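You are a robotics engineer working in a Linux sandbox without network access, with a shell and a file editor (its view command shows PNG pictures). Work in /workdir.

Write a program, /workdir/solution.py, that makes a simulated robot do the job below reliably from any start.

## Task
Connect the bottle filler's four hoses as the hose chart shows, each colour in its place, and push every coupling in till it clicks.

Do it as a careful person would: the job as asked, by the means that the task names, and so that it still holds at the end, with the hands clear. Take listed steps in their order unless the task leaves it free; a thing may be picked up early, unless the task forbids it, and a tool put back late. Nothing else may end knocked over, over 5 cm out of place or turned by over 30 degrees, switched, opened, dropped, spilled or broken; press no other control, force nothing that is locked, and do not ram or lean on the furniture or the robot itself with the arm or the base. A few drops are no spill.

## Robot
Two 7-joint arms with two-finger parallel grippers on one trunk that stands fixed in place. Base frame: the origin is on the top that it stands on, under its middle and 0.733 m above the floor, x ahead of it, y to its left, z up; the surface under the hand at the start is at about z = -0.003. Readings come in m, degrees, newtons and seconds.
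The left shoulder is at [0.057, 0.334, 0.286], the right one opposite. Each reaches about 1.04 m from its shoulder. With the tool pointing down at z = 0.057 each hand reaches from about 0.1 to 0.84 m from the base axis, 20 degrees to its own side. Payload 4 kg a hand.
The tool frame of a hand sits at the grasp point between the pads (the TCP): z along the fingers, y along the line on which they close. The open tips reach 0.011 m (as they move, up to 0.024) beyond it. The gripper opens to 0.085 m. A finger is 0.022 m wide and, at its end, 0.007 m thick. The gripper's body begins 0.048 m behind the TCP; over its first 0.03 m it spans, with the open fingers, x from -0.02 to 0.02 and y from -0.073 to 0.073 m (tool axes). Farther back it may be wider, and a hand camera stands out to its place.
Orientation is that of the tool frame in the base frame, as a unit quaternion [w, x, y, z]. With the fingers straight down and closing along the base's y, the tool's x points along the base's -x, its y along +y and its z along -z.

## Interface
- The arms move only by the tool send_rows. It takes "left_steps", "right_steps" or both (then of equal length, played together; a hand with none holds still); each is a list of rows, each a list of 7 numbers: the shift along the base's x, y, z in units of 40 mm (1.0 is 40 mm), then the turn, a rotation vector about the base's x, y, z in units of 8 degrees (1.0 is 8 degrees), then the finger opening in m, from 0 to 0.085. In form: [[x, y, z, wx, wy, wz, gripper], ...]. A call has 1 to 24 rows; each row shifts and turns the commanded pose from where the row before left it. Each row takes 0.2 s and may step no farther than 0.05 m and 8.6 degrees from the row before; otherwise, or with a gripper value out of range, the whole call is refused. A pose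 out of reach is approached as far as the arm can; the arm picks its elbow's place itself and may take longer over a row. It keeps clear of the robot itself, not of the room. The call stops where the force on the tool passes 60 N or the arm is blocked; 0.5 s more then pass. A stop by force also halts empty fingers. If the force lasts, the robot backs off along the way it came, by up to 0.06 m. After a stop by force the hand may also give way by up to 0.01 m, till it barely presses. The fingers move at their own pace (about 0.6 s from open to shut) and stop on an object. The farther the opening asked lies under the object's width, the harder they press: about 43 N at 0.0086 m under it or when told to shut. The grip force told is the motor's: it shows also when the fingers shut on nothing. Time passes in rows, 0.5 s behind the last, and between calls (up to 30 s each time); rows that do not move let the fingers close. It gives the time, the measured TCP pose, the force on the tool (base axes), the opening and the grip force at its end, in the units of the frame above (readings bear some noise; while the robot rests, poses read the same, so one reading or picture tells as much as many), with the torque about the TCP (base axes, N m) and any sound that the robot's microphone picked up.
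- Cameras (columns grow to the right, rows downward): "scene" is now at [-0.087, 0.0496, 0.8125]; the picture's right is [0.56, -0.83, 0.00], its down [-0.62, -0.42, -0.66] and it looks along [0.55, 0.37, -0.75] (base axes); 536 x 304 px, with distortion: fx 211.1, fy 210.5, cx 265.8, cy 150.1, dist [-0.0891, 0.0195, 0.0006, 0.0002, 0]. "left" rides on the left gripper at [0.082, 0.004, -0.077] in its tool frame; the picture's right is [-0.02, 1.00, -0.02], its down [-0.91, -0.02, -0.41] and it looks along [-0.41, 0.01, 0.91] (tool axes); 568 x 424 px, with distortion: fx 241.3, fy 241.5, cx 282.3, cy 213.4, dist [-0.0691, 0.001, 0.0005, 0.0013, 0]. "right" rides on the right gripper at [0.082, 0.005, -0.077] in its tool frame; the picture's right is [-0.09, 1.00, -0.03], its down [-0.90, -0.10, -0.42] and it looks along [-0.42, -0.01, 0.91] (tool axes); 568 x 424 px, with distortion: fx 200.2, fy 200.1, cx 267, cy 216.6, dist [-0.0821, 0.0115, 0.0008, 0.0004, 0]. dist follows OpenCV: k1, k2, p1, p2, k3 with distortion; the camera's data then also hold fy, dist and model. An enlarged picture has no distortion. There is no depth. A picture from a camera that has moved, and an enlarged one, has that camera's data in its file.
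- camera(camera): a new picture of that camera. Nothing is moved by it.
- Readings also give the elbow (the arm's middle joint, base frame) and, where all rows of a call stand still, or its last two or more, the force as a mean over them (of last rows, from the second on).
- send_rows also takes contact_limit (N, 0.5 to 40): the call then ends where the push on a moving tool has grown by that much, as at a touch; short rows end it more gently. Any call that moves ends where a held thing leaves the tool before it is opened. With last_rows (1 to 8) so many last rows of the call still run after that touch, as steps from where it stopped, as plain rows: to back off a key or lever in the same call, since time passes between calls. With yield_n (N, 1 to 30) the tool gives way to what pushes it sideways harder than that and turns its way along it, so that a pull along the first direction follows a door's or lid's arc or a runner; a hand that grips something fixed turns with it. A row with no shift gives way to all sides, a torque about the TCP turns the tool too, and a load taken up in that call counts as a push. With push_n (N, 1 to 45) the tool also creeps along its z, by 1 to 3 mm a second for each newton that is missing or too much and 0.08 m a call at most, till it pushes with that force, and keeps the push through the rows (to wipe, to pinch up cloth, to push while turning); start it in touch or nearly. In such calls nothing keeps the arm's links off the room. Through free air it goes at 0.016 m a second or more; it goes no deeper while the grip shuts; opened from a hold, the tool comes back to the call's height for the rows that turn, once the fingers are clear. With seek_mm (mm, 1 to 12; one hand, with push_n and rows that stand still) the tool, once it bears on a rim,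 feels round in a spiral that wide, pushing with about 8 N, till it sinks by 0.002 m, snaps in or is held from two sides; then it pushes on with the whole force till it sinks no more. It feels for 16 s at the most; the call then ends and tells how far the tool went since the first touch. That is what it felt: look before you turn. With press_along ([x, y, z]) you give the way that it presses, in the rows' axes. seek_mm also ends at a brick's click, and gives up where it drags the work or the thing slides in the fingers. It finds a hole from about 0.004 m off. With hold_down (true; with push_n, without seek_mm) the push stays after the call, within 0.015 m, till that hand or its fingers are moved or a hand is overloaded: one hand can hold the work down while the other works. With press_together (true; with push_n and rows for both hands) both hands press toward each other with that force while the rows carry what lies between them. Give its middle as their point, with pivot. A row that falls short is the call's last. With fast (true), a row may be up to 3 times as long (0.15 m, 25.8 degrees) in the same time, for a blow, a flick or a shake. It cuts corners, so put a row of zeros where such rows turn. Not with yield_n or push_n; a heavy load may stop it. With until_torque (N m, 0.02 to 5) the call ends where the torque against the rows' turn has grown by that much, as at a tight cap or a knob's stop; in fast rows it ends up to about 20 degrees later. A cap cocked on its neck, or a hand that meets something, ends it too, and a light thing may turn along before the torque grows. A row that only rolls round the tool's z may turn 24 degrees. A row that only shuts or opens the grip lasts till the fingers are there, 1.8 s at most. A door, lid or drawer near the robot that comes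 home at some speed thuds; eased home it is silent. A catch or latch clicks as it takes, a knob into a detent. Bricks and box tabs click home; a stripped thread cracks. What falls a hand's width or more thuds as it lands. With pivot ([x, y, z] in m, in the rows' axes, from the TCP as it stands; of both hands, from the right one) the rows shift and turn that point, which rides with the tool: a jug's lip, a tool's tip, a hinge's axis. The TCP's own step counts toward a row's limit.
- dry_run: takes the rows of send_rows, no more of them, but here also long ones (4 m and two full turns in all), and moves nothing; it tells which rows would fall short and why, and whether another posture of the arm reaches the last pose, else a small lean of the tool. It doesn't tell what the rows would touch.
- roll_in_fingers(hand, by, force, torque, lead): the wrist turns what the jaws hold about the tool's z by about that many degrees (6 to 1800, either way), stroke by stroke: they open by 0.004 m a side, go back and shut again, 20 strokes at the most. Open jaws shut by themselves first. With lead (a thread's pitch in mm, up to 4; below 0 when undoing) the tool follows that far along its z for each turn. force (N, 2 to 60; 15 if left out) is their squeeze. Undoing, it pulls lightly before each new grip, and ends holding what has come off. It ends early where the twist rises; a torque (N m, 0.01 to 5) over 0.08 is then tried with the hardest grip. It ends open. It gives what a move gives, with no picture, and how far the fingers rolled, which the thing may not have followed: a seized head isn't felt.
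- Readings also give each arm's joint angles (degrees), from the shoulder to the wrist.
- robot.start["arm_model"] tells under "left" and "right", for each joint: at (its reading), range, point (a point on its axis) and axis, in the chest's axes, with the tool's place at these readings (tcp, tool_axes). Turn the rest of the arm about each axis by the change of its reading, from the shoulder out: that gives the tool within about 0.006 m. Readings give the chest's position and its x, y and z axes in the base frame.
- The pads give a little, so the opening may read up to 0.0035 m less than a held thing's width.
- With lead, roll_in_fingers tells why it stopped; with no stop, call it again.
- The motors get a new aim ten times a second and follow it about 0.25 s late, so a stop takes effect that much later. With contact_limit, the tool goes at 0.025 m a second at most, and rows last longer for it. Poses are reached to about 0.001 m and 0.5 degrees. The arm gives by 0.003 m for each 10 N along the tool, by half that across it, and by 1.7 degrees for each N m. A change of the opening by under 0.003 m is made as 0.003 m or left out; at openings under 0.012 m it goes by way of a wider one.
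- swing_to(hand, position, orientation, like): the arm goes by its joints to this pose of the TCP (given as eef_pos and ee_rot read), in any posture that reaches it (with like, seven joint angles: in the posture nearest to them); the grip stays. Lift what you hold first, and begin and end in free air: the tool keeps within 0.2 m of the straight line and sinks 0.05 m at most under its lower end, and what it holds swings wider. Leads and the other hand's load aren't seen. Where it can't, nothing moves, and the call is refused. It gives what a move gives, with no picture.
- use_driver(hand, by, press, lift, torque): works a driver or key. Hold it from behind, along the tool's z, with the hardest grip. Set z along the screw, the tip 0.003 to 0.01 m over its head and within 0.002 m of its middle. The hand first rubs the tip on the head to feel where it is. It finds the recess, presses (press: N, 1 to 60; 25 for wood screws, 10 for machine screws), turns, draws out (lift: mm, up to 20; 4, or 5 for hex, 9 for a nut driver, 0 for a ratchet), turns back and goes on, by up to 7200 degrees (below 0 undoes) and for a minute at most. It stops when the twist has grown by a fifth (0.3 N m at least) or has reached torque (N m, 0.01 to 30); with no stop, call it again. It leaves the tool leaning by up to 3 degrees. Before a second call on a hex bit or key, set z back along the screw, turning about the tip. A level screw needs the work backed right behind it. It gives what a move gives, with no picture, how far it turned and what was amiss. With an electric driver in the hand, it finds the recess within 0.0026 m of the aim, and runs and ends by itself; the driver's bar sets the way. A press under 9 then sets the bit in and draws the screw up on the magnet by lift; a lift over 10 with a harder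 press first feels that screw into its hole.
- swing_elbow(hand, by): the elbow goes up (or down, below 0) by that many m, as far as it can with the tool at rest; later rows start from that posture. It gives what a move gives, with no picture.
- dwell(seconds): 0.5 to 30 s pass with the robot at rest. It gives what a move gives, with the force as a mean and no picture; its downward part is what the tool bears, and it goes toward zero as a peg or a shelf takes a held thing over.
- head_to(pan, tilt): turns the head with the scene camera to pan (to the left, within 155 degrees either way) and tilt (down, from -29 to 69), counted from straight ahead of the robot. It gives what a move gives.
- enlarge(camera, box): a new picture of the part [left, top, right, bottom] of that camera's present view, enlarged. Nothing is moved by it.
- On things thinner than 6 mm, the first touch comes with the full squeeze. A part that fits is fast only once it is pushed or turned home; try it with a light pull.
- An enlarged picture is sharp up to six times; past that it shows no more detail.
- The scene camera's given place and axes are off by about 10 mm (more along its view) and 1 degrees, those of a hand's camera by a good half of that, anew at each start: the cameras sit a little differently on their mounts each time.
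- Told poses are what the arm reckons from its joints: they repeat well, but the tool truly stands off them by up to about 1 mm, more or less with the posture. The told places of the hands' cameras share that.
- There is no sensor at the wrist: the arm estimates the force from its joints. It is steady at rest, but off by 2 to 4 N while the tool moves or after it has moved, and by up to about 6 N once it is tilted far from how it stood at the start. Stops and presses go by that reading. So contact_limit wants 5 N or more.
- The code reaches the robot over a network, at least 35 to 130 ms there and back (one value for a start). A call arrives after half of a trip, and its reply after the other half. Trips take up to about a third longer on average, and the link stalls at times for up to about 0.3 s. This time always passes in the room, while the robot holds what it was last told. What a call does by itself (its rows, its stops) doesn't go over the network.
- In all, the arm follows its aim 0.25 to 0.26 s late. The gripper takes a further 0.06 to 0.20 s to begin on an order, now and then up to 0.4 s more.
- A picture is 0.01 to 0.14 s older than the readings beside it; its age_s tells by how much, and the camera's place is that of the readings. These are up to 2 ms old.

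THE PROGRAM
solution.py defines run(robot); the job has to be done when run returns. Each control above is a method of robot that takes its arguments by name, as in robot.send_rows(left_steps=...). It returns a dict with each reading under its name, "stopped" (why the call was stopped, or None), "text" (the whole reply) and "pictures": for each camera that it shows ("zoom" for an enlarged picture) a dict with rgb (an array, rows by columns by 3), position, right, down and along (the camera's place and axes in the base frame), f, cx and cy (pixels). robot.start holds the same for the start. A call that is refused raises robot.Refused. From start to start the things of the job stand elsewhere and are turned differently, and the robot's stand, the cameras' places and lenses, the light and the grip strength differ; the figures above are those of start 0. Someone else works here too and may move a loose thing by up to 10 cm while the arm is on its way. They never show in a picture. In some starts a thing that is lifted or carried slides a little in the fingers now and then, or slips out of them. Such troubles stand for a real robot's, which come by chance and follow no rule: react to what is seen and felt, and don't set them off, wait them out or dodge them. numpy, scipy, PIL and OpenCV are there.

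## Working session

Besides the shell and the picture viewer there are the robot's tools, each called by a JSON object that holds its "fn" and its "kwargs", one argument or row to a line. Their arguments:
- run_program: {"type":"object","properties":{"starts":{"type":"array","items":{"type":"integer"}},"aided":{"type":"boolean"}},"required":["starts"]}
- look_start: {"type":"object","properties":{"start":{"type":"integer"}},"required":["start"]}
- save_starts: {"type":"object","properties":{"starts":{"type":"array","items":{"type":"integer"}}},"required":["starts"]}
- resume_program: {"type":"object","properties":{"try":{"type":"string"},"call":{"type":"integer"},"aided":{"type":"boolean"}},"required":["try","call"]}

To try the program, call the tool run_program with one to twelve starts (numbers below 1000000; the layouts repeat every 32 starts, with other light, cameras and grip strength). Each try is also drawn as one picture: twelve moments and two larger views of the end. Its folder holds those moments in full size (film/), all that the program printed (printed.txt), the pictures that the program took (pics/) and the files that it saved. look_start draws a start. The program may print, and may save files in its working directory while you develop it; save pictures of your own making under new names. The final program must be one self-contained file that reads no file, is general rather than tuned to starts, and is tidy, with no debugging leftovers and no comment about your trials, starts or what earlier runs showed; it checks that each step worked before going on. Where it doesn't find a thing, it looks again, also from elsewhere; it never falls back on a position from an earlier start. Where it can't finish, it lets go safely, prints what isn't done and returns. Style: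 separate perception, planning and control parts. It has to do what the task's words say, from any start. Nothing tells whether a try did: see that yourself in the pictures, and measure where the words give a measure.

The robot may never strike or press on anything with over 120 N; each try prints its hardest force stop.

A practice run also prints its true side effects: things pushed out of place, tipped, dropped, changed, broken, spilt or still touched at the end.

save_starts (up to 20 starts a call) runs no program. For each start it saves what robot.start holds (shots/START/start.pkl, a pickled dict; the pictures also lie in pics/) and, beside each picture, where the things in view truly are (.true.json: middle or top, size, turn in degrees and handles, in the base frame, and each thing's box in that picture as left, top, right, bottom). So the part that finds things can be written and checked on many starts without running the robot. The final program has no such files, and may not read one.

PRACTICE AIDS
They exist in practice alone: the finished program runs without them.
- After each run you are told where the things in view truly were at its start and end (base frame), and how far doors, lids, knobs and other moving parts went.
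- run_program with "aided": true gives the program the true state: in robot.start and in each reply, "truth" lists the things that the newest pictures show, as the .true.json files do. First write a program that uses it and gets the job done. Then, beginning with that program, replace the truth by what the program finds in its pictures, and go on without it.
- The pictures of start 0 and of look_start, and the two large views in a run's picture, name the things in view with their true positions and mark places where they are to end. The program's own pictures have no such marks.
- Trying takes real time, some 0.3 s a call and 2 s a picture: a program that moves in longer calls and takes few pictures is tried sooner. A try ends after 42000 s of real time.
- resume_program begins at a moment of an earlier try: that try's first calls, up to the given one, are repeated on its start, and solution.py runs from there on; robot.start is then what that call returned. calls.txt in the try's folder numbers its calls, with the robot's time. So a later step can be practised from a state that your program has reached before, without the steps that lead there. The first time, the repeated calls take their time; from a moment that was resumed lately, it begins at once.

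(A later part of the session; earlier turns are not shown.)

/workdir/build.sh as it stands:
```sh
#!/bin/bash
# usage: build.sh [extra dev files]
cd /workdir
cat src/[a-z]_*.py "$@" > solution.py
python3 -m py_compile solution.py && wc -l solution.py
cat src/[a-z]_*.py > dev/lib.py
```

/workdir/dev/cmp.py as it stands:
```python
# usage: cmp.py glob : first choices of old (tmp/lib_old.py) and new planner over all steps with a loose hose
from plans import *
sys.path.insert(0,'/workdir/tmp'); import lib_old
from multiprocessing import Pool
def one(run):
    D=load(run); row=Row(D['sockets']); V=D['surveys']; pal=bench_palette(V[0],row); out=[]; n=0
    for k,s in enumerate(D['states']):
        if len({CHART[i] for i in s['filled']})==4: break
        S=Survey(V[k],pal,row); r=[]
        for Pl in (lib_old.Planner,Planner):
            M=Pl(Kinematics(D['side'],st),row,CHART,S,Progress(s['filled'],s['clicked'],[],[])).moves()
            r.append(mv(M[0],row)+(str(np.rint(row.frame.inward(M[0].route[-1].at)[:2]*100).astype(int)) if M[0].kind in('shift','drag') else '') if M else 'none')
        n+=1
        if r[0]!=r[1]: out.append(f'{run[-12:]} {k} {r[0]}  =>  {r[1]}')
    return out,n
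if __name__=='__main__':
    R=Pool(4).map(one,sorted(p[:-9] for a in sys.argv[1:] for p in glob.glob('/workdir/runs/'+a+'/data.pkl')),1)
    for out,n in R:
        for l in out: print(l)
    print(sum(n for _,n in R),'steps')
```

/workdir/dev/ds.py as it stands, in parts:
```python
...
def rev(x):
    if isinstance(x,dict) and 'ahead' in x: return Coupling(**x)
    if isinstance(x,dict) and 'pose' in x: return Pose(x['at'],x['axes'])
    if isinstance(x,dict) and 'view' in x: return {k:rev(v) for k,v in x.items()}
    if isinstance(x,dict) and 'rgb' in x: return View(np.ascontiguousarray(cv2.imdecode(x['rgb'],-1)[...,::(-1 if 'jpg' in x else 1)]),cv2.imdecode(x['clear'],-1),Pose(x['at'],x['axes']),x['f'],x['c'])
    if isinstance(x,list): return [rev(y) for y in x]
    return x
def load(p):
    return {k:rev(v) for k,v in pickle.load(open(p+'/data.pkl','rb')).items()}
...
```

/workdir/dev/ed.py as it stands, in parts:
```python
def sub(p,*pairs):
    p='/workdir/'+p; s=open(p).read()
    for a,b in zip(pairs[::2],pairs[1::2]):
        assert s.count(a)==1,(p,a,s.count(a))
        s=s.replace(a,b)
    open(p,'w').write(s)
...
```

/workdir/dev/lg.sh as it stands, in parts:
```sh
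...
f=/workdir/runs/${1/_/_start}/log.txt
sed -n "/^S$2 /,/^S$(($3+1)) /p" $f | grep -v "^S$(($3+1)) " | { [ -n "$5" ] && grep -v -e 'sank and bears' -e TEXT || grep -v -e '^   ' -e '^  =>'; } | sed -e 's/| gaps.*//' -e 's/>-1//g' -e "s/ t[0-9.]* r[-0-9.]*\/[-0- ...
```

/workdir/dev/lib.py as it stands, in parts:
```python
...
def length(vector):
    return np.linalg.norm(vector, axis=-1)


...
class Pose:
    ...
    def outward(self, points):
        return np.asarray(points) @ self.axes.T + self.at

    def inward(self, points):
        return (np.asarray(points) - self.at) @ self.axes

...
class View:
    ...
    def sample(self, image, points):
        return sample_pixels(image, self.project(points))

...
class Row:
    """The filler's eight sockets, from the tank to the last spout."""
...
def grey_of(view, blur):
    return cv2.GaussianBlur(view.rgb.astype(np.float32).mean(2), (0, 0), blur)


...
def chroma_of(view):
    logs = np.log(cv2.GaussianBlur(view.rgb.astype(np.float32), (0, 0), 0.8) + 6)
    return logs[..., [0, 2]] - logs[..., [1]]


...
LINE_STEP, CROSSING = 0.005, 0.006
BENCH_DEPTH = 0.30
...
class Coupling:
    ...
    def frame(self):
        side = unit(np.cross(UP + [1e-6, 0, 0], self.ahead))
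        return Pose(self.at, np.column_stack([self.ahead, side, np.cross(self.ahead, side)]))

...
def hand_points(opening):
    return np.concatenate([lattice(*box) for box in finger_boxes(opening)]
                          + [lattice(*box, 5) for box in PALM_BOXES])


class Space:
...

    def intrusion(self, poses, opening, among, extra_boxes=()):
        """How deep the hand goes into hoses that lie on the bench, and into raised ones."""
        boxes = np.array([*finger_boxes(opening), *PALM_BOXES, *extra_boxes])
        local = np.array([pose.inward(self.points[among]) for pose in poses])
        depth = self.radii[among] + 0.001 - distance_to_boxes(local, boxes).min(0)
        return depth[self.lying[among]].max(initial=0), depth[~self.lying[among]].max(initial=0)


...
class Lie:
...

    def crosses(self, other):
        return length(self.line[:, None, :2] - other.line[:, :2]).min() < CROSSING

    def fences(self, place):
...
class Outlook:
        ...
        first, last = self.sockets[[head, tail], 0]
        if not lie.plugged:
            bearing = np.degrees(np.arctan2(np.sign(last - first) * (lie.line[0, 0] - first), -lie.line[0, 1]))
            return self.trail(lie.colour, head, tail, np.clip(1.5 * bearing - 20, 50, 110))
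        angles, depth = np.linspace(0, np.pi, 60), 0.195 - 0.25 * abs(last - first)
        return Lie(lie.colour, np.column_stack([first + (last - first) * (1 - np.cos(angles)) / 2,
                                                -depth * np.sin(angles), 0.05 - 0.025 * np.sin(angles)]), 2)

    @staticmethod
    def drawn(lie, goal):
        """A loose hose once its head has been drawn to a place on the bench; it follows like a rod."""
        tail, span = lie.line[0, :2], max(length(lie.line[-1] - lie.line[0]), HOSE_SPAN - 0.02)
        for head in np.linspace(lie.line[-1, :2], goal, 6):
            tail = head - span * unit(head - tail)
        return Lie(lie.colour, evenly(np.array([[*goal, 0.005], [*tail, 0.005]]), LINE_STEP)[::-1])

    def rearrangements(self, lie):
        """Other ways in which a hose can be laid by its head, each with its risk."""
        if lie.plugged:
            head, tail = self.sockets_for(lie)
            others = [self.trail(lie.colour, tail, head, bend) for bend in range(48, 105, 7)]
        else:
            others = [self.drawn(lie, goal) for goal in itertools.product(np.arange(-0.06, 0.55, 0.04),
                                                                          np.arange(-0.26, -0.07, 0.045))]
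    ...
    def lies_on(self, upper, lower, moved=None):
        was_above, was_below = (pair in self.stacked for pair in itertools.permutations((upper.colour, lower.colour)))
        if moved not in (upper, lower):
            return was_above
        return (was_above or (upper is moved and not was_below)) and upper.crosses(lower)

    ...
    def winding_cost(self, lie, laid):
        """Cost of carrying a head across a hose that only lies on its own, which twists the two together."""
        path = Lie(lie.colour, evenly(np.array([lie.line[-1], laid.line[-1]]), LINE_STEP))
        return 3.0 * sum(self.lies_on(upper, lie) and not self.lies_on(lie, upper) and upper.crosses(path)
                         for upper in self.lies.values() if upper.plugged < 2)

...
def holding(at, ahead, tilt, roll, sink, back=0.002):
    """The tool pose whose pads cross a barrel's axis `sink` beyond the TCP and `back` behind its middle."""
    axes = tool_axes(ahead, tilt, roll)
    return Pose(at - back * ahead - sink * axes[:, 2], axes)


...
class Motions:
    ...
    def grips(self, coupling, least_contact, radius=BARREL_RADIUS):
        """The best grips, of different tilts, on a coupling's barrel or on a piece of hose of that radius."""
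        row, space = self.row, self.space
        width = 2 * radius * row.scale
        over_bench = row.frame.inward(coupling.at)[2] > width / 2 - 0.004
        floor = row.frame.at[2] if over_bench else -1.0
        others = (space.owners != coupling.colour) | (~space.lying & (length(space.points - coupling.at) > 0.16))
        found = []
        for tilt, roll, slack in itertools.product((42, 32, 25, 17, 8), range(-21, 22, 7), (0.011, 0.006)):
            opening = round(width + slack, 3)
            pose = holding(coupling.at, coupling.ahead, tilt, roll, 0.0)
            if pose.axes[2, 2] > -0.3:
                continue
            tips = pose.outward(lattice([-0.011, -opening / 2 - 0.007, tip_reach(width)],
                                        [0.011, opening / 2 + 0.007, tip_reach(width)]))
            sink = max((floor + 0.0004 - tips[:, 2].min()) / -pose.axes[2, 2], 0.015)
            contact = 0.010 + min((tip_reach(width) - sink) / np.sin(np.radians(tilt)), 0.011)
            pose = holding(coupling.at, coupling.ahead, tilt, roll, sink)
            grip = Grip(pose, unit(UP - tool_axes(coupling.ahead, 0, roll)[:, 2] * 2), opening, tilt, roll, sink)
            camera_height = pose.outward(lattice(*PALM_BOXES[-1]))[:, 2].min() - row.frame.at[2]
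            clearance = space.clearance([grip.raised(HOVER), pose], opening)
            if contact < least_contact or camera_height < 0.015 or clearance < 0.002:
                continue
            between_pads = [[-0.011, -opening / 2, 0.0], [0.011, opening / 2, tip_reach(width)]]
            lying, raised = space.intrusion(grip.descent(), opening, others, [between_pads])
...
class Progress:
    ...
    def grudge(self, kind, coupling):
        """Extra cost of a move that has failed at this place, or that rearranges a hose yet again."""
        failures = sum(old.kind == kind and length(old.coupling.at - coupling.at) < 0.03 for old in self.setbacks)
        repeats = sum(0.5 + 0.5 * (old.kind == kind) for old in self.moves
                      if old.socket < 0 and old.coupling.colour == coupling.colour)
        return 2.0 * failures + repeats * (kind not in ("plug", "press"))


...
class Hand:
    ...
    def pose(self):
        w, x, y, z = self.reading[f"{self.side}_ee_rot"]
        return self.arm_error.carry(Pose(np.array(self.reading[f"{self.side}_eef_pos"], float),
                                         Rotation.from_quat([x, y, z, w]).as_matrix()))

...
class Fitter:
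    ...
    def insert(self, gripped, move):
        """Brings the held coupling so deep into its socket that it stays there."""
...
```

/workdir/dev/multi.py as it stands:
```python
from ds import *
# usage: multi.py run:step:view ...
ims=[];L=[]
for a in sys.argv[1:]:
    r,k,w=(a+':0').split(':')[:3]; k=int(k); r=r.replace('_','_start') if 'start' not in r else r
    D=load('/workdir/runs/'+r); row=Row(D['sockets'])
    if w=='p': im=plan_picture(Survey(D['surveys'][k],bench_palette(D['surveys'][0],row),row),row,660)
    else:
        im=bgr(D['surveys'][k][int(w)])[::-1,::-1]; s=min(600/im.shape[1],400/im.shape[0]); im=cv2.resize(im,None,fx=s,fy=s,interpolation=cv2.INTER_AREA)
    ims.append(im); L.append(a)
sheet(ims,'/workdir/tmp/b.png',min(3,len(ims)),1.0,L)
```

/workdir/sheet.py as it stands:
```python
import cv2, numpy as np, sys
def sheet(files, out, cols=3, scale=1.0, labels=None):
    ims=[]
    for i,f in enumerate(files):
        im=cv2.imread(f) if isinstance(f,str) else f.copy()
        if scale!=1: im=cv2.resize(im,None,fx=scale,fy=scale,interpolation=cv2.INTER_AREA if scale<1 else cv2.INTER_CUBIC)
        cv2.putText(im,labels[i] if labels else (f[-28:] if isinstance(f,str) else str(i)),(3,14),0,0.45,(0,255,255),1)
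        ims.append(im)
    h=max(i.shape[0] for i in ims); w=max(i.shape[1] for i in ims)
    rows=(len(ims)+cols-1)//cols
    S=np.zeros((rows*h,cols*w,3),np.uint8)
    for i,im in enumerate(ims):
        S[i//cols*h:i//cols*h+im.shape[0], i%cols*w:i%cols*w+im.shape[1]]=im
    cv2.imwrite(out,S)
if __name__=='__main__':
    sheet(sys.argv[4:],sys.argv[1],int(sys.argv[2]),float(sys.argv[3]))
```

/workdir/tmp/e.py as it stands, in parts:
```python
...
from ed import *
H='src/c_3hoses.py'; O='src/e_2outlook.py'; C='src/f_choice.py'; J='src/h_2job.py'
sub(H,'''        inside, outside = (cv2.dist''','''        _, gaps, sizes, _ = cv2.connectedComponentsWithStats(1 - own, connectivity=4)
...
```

```bash
cd /workdir && grep -E "^S[0-9]+ |^  plan|STOP|thud|Stopped" runs/028_start370/log.txt | sed 's/ | gaps.*//; s/ g[0-9.]* t[0-9.]* r[-0-9.]*\/[-0-9.]*//g; s/p-\?[0-9]\b//g; s/>-1//g' | cut -c1-170
```

```text
S0 t79 r(28,-18,1)h15 r(-5,-30,1)h-165 b(38,-26,1)h-24 b(4,-16,1)h165 y(2,-11,1)h176 y(37,-5,1)h28 g(11,-5,1)h162 g(45,-10,1)h0
  plan plug green(45,-10,1)>6 c6.7 | plug yellow(2,-11,1)>4 c9.2 | plug yellow(37,-5,1)>7 c9.5 T7.8 g/y r/b
   STOP stopped in row 3 (right hand): it sank and bears again, or is held from two sides; the commanded pose is now the measured one [430 -27  74] [-1.36 -7.3  -0.58]
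S1 t142 r(-5,-30,1)h-165 r(28,-18,1)h16 b(38,-26,1)h-24 b(4,-16,1)h165 y(37,-5,1)h29 y(2,-11,1)h176 g(17,-8,1)h158
  plan shift yellow(2,-11,1) c6.9[ -1 -26] | plug green(17,-8,1)>5 c9.0 | plug yellow(2,-11,1)>4 c9.0 T9.2 g/y r/b
S2 t190 r(28,-18,1)h15 r(-5,-30,1)h-165 b(38,-26,1)h-23 b(4,-16,1)h164 y(-2,-26,1)h-154 y(29,-8,1)h39 g(17,-15,1)h175
  plan plug yellow(29,-8,1)>7 c6.5 | drag yellow(-2,-26,1) c6.8[  0 -12] | shift green(17,-15,1) c7.2[ 15 -11] T7.9 g/y r/b y/b
   STOP stopped in row 3 (right hand): it sank and bears again, or is held from two sides; the commanded pose is now the measured one [498 -25  73] [-0.48 -8.24 -1.92]
S3 t258 r(-5,-30,1)h-164 b(38,-26,1)h-24 b(4,-16,1)h163 y(24,-19,2)h-175
  plan shift blue(38,-26,1) c8.4[28 -9] | drag yellow(24,-19,2) c8.5[ 38 -24] | plug yellow(24,-19,2)>4 c8.8 T10.0 r/b y/g
S4 t318 r(-4,-32,-1)h-145p-18 r(26,-16,1)h2 b(-1,-24,1)h-166 b(29,-8,1)h39 y(24,-14,1)h165
  plan shift blue(-1,-24,1) c8.7[ -5 -17] | drag blue(-1,-24,1) c9.6[ -2 -16] | drag blue(-1,-24,1) c13.0[ 3 -8] T14.4 b/g b/r r/b r/g y/g
S5 t367 r(-3,-34,-1)h-121p-22 r(23,-17,1)h-10 b(-5,-17,1)h176 b(29,-11,1)h21 y(23,-14,1)h179
  plan drag blue(-5,-17,1) c9.8[ 0 -9] | plug yellow(23,-14,1)>4 c14.6 | plug red(-3,-34,-1)>0 c15.2 T14.9 b/r r/b r/g y/g
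S6 t416 r(-2,-34,-2)h-108p-24 r(22,-15,1)h-16p10 b(29,-12,1)h1 b(-5,-6,1)h151 y(23,-14,1)h165
  plan shift blue(-5,-6,1) c15.3[ -5 -13] | drag blue(-5,-6,1) c15.3[  0 -13] | plug blue(29,-13,1)>3 c15.3 T18.2 b/r r/b y/g
S7 t476 r(-2,-33,-2)h-113p-26 r(23,-15,1)h-13 b(-6,-12,1)h170 b(30,-12,1)h7 y(24,-14,1)h165 g(18,-16,1)h-179
  plan drag red(-2,-33,-2) c12.2[  2 -23] | shift red(-2,-33,-2) c12.7[ -5 -26] | drag yellow(24,-14,1) c13.2[ 34 -22] T14.8 b/r r/b y/g
S8 t532 r(-6,-26,1)h-129 r(25,-15,1)h-18 b(30,-12,1)h1 b(-5,-12,1)h173 y(24,-13,1)h160 g(18,-17,1)h-177
  plan shift red(-6,-26,1) c8.3[ -5 -17] | plug red(-6,-26,1)>0 c10.6 | plug green(18,-17,1)>5 c10.9 T10.3 b/r r/b y/g
S9 t580 r(-6,-17,1)h-159 r(28,-16,1)h-17 b(-5,-12,1)h174 b(30,-12,1)h1 y(25,-13,1)h164 g(18,-18,1)h-175
  plan shift red(-6,-17,1) c7.3[ -5 -26] | plug red(-6,-17,1)>0 c8.8 | plug yellow(25,-13,1)>4 c9.7 T8.5 b/r r/b y/g
S10 t628 r(-5,-26,1)h-143 r(28,-16,1)h3 b(29,-12,1)h15 b(-6,-13,1)h163 y(24,-15,1)h179 g(18,-18,1)h-176
  plan plug blue(29,-12,1)>3 c7.5 | plug green(18,-19,1)>5 c12.0 | plug yellow(24,-15,1)>4 c12.3 T12.4 b/r r/b y/g
   STOP stopped in row 3 (right hand): it sank and bears again, or is held from two sides; the commanded pose is now the measured one [243 -31  76] [-0.27 -7.94 -0.17]
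S11 t694 r(-6,-25,1)h-152 r(28,-16,1)h4 b(1,-21,1)h-171 y(24,-15,1)h178 g(18,-19,1)h-176
  plan drag blue(1,-21,1) c8.4[  1 -16] | drag blue(1,-21,1) c9.3[  0 -12] | shift blue(1,-21,1) c10.4[ -3 -16] T12.5 b/r r/b y/g
S12 t747 r(-10,-20,1)h-168 r(25,-16,1)h6 b(0,-19,1)h-180 y(24,-14,1)h170 g(18,-19,1)h-174
  plan drag red(25,-16,1) c12.7[ 33 -26] | plug red(-10,-21,1)>0 c13.0 | drag red(25,-16,1) c13.7[ 26 -22] T15.0 b/r r/b y/g
S13 t807 r(4,-30,1)h-165 r(38,-26,1)h-8 b(11,-27,1)h-179 y(24,-15,1)h170 g(18,-19,1)h-173
  plan drag blue(11,-27,1) c10.8[ 11 -14] | drag blue(11,-27,1) c11.3[ 12 -16] | shift blue(11,-27,1) c21.1[ -3 -14] T22.5 b/g b/r b/y r/b y/g
S14 t862 r(1,-32,-2)h-157p-21 r(34,-20,1)h14 b(5,-27,1)h-149 y(23,-14,1)h170 g(19,-20,1)h-170
  plan plug yellow(23,-15,1)>4 c4.6 | plug blue(5,-27,1)>2 c7.2 | plug red(1,-32,-2)>0 c7.3 T7.0 y/g
S15 t945 r(34,-20,1)h14 r(1,-32,-2)h-157p-22 b(6,-28,1)h-146 g(19,-20,1)h-171
  plan drag green(19,-20,1) c3.3[ 28 -27] | plug green(19,-20,1)>5 c3.3 | drag green(19,-20,1) c4.7[ 18 -14] T4.4 
S16 t996 r(34,-20,1)h13 r(1,-32,-2)h-157p-23 b(6,-28,1)h-145 g(25,-29,1)h-143
  plan plug red(1,-32,-2)>0 c4.4 | plug blue(6,-29,1)>2 c4.4 | plug green(25,-29,1)>5 c4.6 T4.6 b/r
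   STOP stopped in row 3 (right hand): the force on the tool changed by as much as was asked; the commanded pose now lies on the row's line, as far along as t [  15 -327 
S17 t1039 r(34,-20,1)h13 r(1,-32,-1)h-156p-20 b(6,-28,1)h-145 g(25,-29,1)h-143
  plan plug green(25,-29,1)>5 c3.5 | plug red(1,-32,-1)>0 c3.8 | plug blue(6,-29,1)>2 c5.8 T3.5 
S18 t1130 r(34,-20,1)h14 r(1,-32,-1)h-156p-18 b(6,-29,1)h-145
  plan plug red(1,-32,-1)>0 c3.0 | plug blue(6,-29,1)>2 c5.1 | plug red(34,-20,1)>1 c9.6 T2.7 
   STOP stopped in row 2 (right hand): the force on the tool changed by as much as was asked; the commanded pose now lies on the row's line, as far along as t [  13 -323 
S19 t1172 r(34,-20,1)h14 r(1,-32,-2)h-158p-21 b(6,-28,1)h-145
  plan shift red(1,-32,-2) c6.3[ -1 -22] | shift red(1,-32,-2) c6.4[ -5 -18] | shift red(1,-32,-2) c6.5[ -1 -13] T7.9 b/r
   STOP stopped in row 2 (right hand): the force on the tool changed by as much as was asked; the commanded pose now lies on the row's line, as far along as t [  11 -326 
S20 t1219 r(34,-20,1)h14 r(1,-32,-1)h-155p-18 b(6,-28,1)h-146
  plan plug red(1,-32,-1)>0 c5.0 | plug blue(6,-29,1)>2 c7.5 | plug red(34,-20,1)>1 c9.6 T4.7 
   STOP stopped in row 2 (right hand): the force on the tool changed by as much as was asked; the commanded pose now lies on the row's line, as far along as t [  12 -323 
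S21 t1262 r(1,-32,-2)h-157p-22 r(34,-20,1)h14 b(6,-28,1)h-145
  plan drag red(1,-32,-2) c8.0[ 16 -21] | drag red(1,-32,-2) c8.1[ 12 -19] | drag red(1,-32,-2) c8.1[ 16 -17] T10.0 b/r
S22 t1309 r(36,-17,1)h15 r(4,-32,0)h-152 b(6,-28,1)h-143
  plan plug blue(6,-29,1)>2 c5.5 | plug red(4,-32,-0)>0 c6.1 | plug red(36,-17,1)>1 c9.7 T5.8 
   STOP stopped in row 3 (right hand): it sank and bears again, or is held from two sides; the commanded pose is now the measured one [165 -29  74] [ 0.3  -7.64  0.29]
S23 t1375 r(36,-17,1)h15 r(4,-32,0)h-152p-11
  plan plug red(4,-32,-0)>0 c1.2 | plug red(36,-17,1)>1 c9.9 T0.6 
   STOP stopped in row 4 (right hand): the force on the tool changed by as much as was asked; the commanded pose now lies on the row's line, as far along as t [  45 -317 
S24 t1416 r(36,-17,1)h15 r(4,-32,0)h-152
  plan plug red(4,-32,-0)>0 c3.2 | plug red(36,-17,1)>1 c9.9 T2.6 
   STOP stopped in row 4 (right hand): the force on the tool changed by as much as was asked; the commanded pose now lies on the row's line, as far along as t [  47 -316 
S25 t1458 r(4,-32,0)h-152 r(36,-17,1)h15
  plan plug red(4,-32,-0)>0 c4.9 | plug red(36,-17,1)>1 c9.9 T4.5 
   STOP stopped in row 4 (right hand): the force on the tool changed by as much as was asked; the commanded pose now lies on the row's line, as far along as t [  46 -317 
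S26 t1501 r(36,-17,1)h15 r(4,-32,0)h-151
Stopped: too many moves have failed. Not done: red hose in tank OUT, red hose in pump IN.
```

```bash
cd /workdir && cat > dev/brief.sh <<'E'
#!/bin/bash
# usage: brief.sh 028_339 from to
awk -v a="$2" -v b="$3" '/^S[0-9]+ /{n=substr($1,2)+0} n>=a&&n<=b' /workdir/runs/${1/_/_start}/log.txt | grep -E "^S[0-9]+ |^  plan|thud|Stopped|touch short|FAIL" | sed 's/ | gaps.*//; s/ g[0-9.]* t[0-9.]* r[-0-9.]*\/[-0-9.]*//g; s/p-\?[0-9]\b//g; s/>-1//g' | cut -c1-170
E
chmod +x dev/brief.sh; dev/brief.sh 028_339 5 10; cd dev; python multi.py 028_339:8:2 028_339:9:2 028_370:23:2
```

```text
S5 t390 r(44,-24,1)h-6 r(8,-23,1)h176 b(38,-20,1)h2 b(2,-26,1)h-166 y(26,-19,1)h-178 g(50,-26,1)h-50 g(23,-2,1)h146
  plan plug yellow(26,-19,1)>4 c2.1 | plug blue(2,-26,1)>2 c4.1 | plug green(50,-26,1)>6 c5.3 T3.6 b/r y/g
S6 t454 r(44,-24,1)h-6 r(8,-23,1)h176 b(2,-26,1)h-166 b(38,-20,1)h2 g(50,-26,1)h-50 g(23,-2,1)h146
  plan plug green(50,-26,1)>6 c1.4 | plug blue(2,-26,1)>2 c2.4 | plug blue(38,-20,1)>3 c4.5 T1.1 b/r
   touch short 1.2
S7 t524 r(44,-24,1)h-4 r(8,-23,1)h174 b(2,-26,1)h-166 b(38,-20,1)h4 g(18,-22,1)h-168
  plan plug blue(2,-26,1)>2 c2.3 | plug blue(38,-20,1)>3 c4.4 | plug green(18,-22,1)>5 c4.7 T2.0 b/r g/y
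S8 t588 r(44,-24,1)h-4 r(8,-23,1)h175 b(40,-23,1)h-10 g(18,-22,1)h-164
  plan shift red(8,-23,1) c3.8[ -1 -22] | plug red(8,-23,1)>0 c4.3 | plug blue(40,-23,1)>3 c6.0 T3.7 b/g g/y
   heard thud, thud 617.1
S9 t637 b(29,-33,-1)h-57p-23 g(18,-22,1)h-166
  plan plug blue(29,-33,-1)>3 c0.5 | plug green(18,-22,1)>5 c3.0 T0.5 b/g g/y
S10 t708 g(18,-22,1)h-166
  plan plug green(18,-22,1)>5 c0.5 T0.5 g/y
```

View /workdir/tmp/b.png

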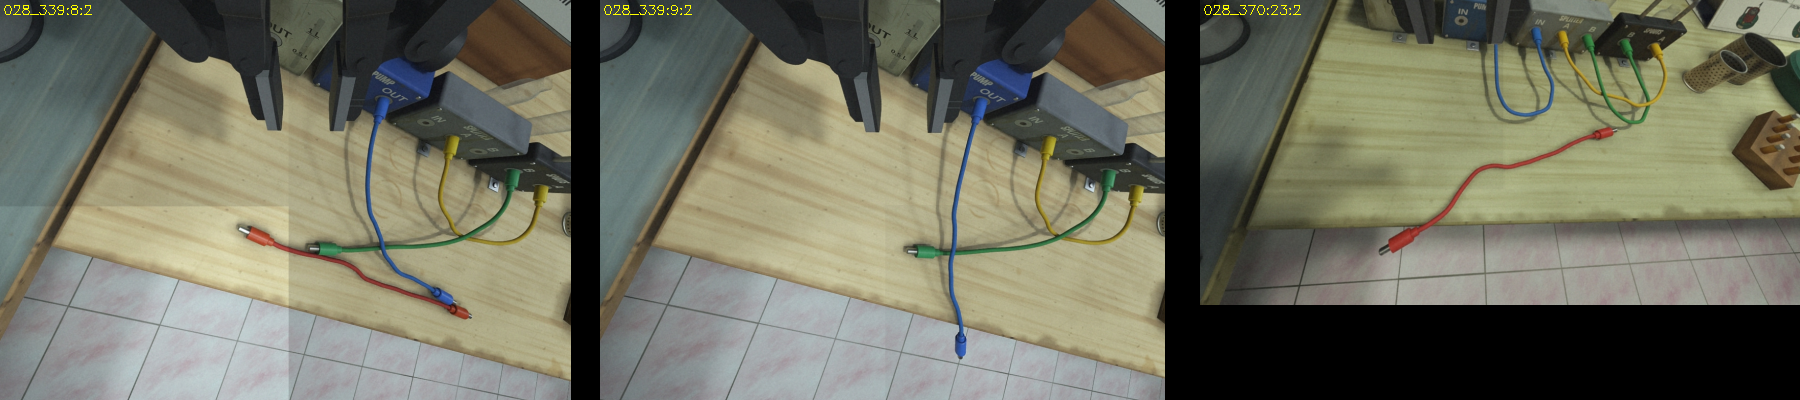

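```bash
cd /workdir
cat > dev/swept.py <<'E'
import sys,re,glob
n=0
for f in sorted(x for a in sys.argv[1:] for x in glob.glob('/workdir/runs/'+a+'/log.txt')):
    L=open(f).read().split('\n'); steps=[]
    for l in L:
        if re.match(r'S\d+ t',l): steps.append([l,None])
        elif l.startswith('  plan') and steps: steps[-1][1]=re.match(r'  plan (\w+) (\w)\w+\((-?\d+),(-?\d+)',l)
    for k in range(len(steps)-1):
        m=steps[k][1]
        if not m: continue
        n+=1
        for c in 'rbyg':
            a,b=(sorted((int(x),int(y)) for x,y in re.findall(' '+c+r'\((-?\d+),(-?\d+)',steps[j][0])) for j in (k,k+1))
            if len(a)==2 and len(b)==2 and c!=m[2]:
                ya,yb=(sum(p[1] for p in q)/2 for q in (a,b))
                if yb<ya-1.1 and yb<=-20: print(f[14:26],k,m[1],m[2],(m[3],m[4]),c,a,'=>',b)
print(n)
E
python dev/swept.py '02[2368]*'
cd dev && cat > edge.py <<'E'
from ds import *
for p in sorted(glob.glob('/workdir/runs/028*')):
    D=pickle.load(open(p+'/data.pkl','rb')); row=Row(D['sockets']); v=rev(D['surveys'][0][1]); ys=np.arange(-0.36,-0.27,0.0005); out=[]
    for u0,u1 in ((0.0,0.12),(0.18,0.3),(0.38,0.5)):
        P=row.frame.outward(np.array([[[u,y,0] for y in ys] for u in np.arange(u0,u1,0.002)]))
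        ch=chroma_of(v); g=np.log(grey_of(v,0.8)+5)
        prof=sum(np.abs(np.median(np.gradient(v.sample(c,P),axis=1),0)) for c in (ch[...,0],ch[...,1],g*.5))
        out.append(round(ys[prof.argmax()]*1000))
    print(p[-3:],'%.2f'%row.scale,out,end='; ')
E
python edge.py
```

```text
022_start20/ 5 drag y ('11', '-19') r [(11, -16), (45, -17)] => [(8, -16), (40, -24)]
022_start20/ 6 shift r ('40', '-24') g [(8, -6), (32, -31)] => [(12, -8), (34, -32)]
022_start21/ 2 shift y ('49', '-20') g [(18, -10), (50, -26)] => [(24, -12), (55, -29)]
022_start24/ 7 drag y ('24', '-15') b [(-4, -20), (31, -17)] => [(-4, -20), (31, -21)]
023_start224 2 drag g ('18', '-16') b [(19, -17), (54, -22)] => [(18, -22), (54, -21)]
023_start226 8 drag g ('18', '-11') y [(15, -12), (50, -20)] => [(16, -22), (52, -19)]
023_start241 5 plug y ('52', '-27') r [(-6, -22), (29, -24)] => [(-5, -24), (31, -25)]
023_start243 0 drag g ('25', '11') r [(8, -22), (43, -21)] => [(8, -23), (44, -23)]
026_start266 2 plug y ('54', '-21') r [(-8, -23), (28, -25)] => [(-8, -24), (28, -27)]
028_start339 1 drag g ('41', '-19') r [(8, -22), (43, -21)] => [(8, -22), (44, -24)]
028_start340 12 drag g ('20', '-17') y [(18, -19), (53, -17)] => [(19, -23), (53, -17)]
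028_start370 4 shift b ('-1', '-24') r [(-4, -32), (26, -16)] => [(-3, -34), (23, -17)]
028_start402 1 plug y ('37', '-5') r [(-5, -30), (28, -18)] => [(-5, -31), (28, -20)]
598
326 0.99 [-301, -301, -301]; 337 0.94 [-339, -270, -304]; 339 0.99 [-301, -302, -302]; 340 0.92 [-305, -305, -305]; 342 0.89 [-306, -305, -304]; 343 0.90 [-305, -305, -304]; 344 0.94 [-304, -304, -304]; 345 0.97 [-302, -302, -302]; 346 1.00 [-303, -303, -303]; 351 0.97 [-275, -302, -303]; 370 0.96 [-301, -301, -302]; 402 0.96 [-302, -301, -301]; 
```

```bash
cd /workdir && cp dev/lib.py tmp/lib_old.py && python - <<'E'
import sys; sys.path.insert(0,'dev')
from ed import sub, between
sub('src/e_2outlook.py',"        return 3.0 * sum(self.lies_on(upper, lie) and not","        return 8.0 * sum(self.lies_on(upper, lie) and not",
'''    @staticmethod
    def edge_cost(lie, laid):
        """Cost of letting a loose hose go along the bench's edge, or with its tail there: it may slide off."""
        if lie.plugged:
            return 0.0
        tail_room, mean_room = BENCH_DEPTH + lie.line[0, 1], BENCH_DEPTH + laid.line[:, 1].mean()
        return np.interp(tail_room, [-0.005, 0.025], [6, 0]) + 200 * max(0.06 - mean_room, 0)
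''','''    def edge_cost(self, lie, laid):
        """Cost of letting a loose hose go near the bench's edge, more so where a bent one may spring against it."""
        if lie.plugged:
            return 0.0
        tail_room, room = BENCH_DEPTH + lie.line[0, 1], BENCH_DEPTH + laid.line[:, 1].mean()
        pressed = any(other.plugged == 1 and other.distance(lie) < 0.025 for other in self.lies.values())
        return (np.interp(tail_room, [-0.005, 0.025], [6, 0]) + np.interp(room, [0.0, 0.06, 0.11], [13, 1, 0])
                + pressed * np.interp(room, [0.06, 0.13], [6, 0]))
''',
'''    def crosses(self, other):
        return length(self.line[:, None, :2] - other.line[:, :2]).min() < CROSSING
''','''    def distance(self, other):
        return length(self.line[:, None, :2] - other.line[:, :2]).min()

    def crosses(self, other):
        return self.distance(other) < CROSSING
''')
sub('src/e_1space.py','''    def intrusion(self, poses''','''    def clears_bench(self, pose, opening):
        """Whether all of the hand that is lower than the bench's top lies beyond its edge."""
        _, into, up = self.row.frame.inward(pose.outward(hand_points(opening))).T
        return not np.any((up < 0) & (into > -BENCH_DEPTH - 0.009))

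    def intrusion(self, poses''')
sub('src/e_3moves.py','''        over_bench = row.frame.inward(coupling.at)[2] > width / 2 - 0.004
        floor = row.frame.at[2] if over_bench else -1.0
''','',
'''            sink = max((floor + 0.0004 - tips[:, 2].min()) / -pose.axes[2, 2], 0.015)
''','''            sink = 0.015
            if not space.clears_bench(holding(coupling.at, coupling.ahead, tilt, roll, sink - 0.002), opening):
                sink = max((row.frame.at[2] + 0.0004 - tips[:, 2].min()) / -pose.axes[2, 2], sink)
''')
sub('src/f_choice.py',"return 2.0 * failures + repeats","return 2.0 * failures ** 1.5 + repeats")
E
./build.sh; awk 'length>120{print FNR": "length}' solution.py; cd dev; sed -i 's/        if len({CHART\[i\] for i in s\[.filled.\]})==4: break/        if len(s["filled"])==8: break/' cmp.py; sed -i 's/Pool(4)/Pool(2)/' cmp.py; OMP_NUM_THREADS=1 timeout 575 python cmp.py 028_start370 028_start339 028_start402 028_start340
```

```text
1953 solution.py
028_start339 4 sh b(2,-17) c3.2 g0.0[  4 -26]  =>  dr y(24,-18) c3.4 g1.0[ 42 -20]
028_start339 8 sh r(8,-23) c3.8 g0.0[  0 -22]  =>  sh r(8,-23) c3.9 g0.0[ -4 -13]
028_start339 9 pl b(29,-33)3 c0.5 g0.0  =>  pl b(29,-33)3 c1.1 g0.5
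028_start340 2 dr r(23,-6) c11.9 g2.9[ 37 -24]  =>  sh r(-6,-26) c12.0 g3.1[ -5 -12]
028_start340 6 dr g(39,-21) c5.7 g0.8[ 42 -22]  =>  dr g(39,-21) c5.7 g0.8[25 -8]
028_start340 11 sh y(53,-17) c5.7 g0.0[ 52 -26]  =>  pl y(53,-17)7 c5.9 g0.0
028_start340 12 sh y(53,-17) c7.2 g0.0[ 52 -26]  =>  pl y(53,-17)7 c7.5 g0.0
028_start340 13 sh y(53,-17) c4.2 g0.0[ 48 -22]  =>  pl y(53,-17)7 c4.3 g0.0
028_start370 1 sh y(2,-11) c6.9 g0.0[ -1 -25]  =>  sh y(2,-11) c7.3 g0.0[ -1 -25]
028_start370 4 sh b(-1,-24) c7.7 g0.0[ -4 -17]  =>  sh b(-1,-24) c12.7 g0.0[ -4 -17]
028_start370 7 sh b(30,-12) c10.9 g0.0[ 52 -26]  =>  sh b(30,-12) c11.8 g0.0[24 -8]
028_start370 9 sh r(-6,-17) c6.1 g0.0[ -4 -26]  =>  sh b(30,-12) c7.3 g0.2[32 -8]
028_start370 12 sh r(-10,-21) c10.7 g0.0[ -4 -26]  =>  sh b(0,-19) c10.8 g4.0[ -3 -13]
028_start370 14 sh b(5,-27) c3.0 g0.0[ -2 -13]  =>  sh b(5,-27) c8.2 g0.0[ -2 -13]
028_start370 15 dr g(19,-20) c3.3 g0.4[ 28 -26]  =>  dr r(1,-32) c6.5 g1.6[ 12 -16]
028_start370 16 sh r(1,-32) c4.1 g0.5[  0 -22]  =>  dr r(1,-32) c5.3 g1.4[ 16 -16]
028_start370 17 pl g(25,-29)5 c1.5 g0.2  =>  dr r(1,-32) c4.0 g1.2[ 16 -16]
028_start370 18 pl r(1,-32)0 c1.4 g0.1  =>  dr r(1,-32) c3.7 g1.2[ 16 -16]
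028_start370 19 pl r(1,-32)0 c1.2 g0.1  =>  dr r(1,-32) c3.4 g1.4[ 16 -16]
028_start370 20 pl r(1,-32)0 c1.4 g0.1  =>  dr r(1,-32) c3.8 g1.4[ 16 -16]
028_start370 21 dr b(6,-29) c3.5 g0.8[ 11 -17]  =>  dr r(1,-32) c4.8 g1.4[ 16 -16]
028_start370 22 dr r(4,-32) c2.4 g0.6[  8 -24]  =>  dr r(4,-32) c2.6 g0.6[  9 -17]
028_start370 23 pl r(4,-32)0 c1.0 g0.0  =>  dr r(4,-32) c2.5 g0.6[  4 -17]
028_start370 24 pl r(4,-32)0 c1.2 g0.0  =>  dr r(4,-32) c2.3 g0.4[  5 -17]
028_start370 25 pl r(4,-32)0 c0.9 g0.0  =>  dr r(4,-32) c2.5 g0.6[  4 -17]
028_start370 26 pl r(4,-32)0 c1.2 g0.0  =>  dr r(4,-32) c2.3 g0.4[  5 -17]
028_start402 3 sh b(-2,-21) c9.5 g0.0[-4 -8]  =>  sh b(-2,-21) c14.3 g0.0[-4 -8]
028_start402 4 sh b(29,-11) c13.9 g0.2[32 -8]  =>  sh b(29,-11) c14.1 g0.2[32 -8]
028_start402 5 sh b(30,-11) c10.2 g0.2[ 45 -26]  =>  sh b(30,-11) c10.9 g0.2[33 -8]
028_start402 8 dr b(11,-15) c9.4 g1.2[ 18 -23]  =>  pl g(19,-16)5 c10.5 g2.5
028_start402 9 dr b(11,-15) c2.5 g0.4[  9 -22]  =>  pl r(27,-14)1 c3.6 g0.0
028_start402 10 sh b(11,-16) c2.0 g0.0[ 12 -22]  =>  pl b(45,-26)3 c2.2 g0.0
70 steps
```

```bash
cd /workdir; ./build.sh dev/hooks.py
```

```text
2058 solution.py
```

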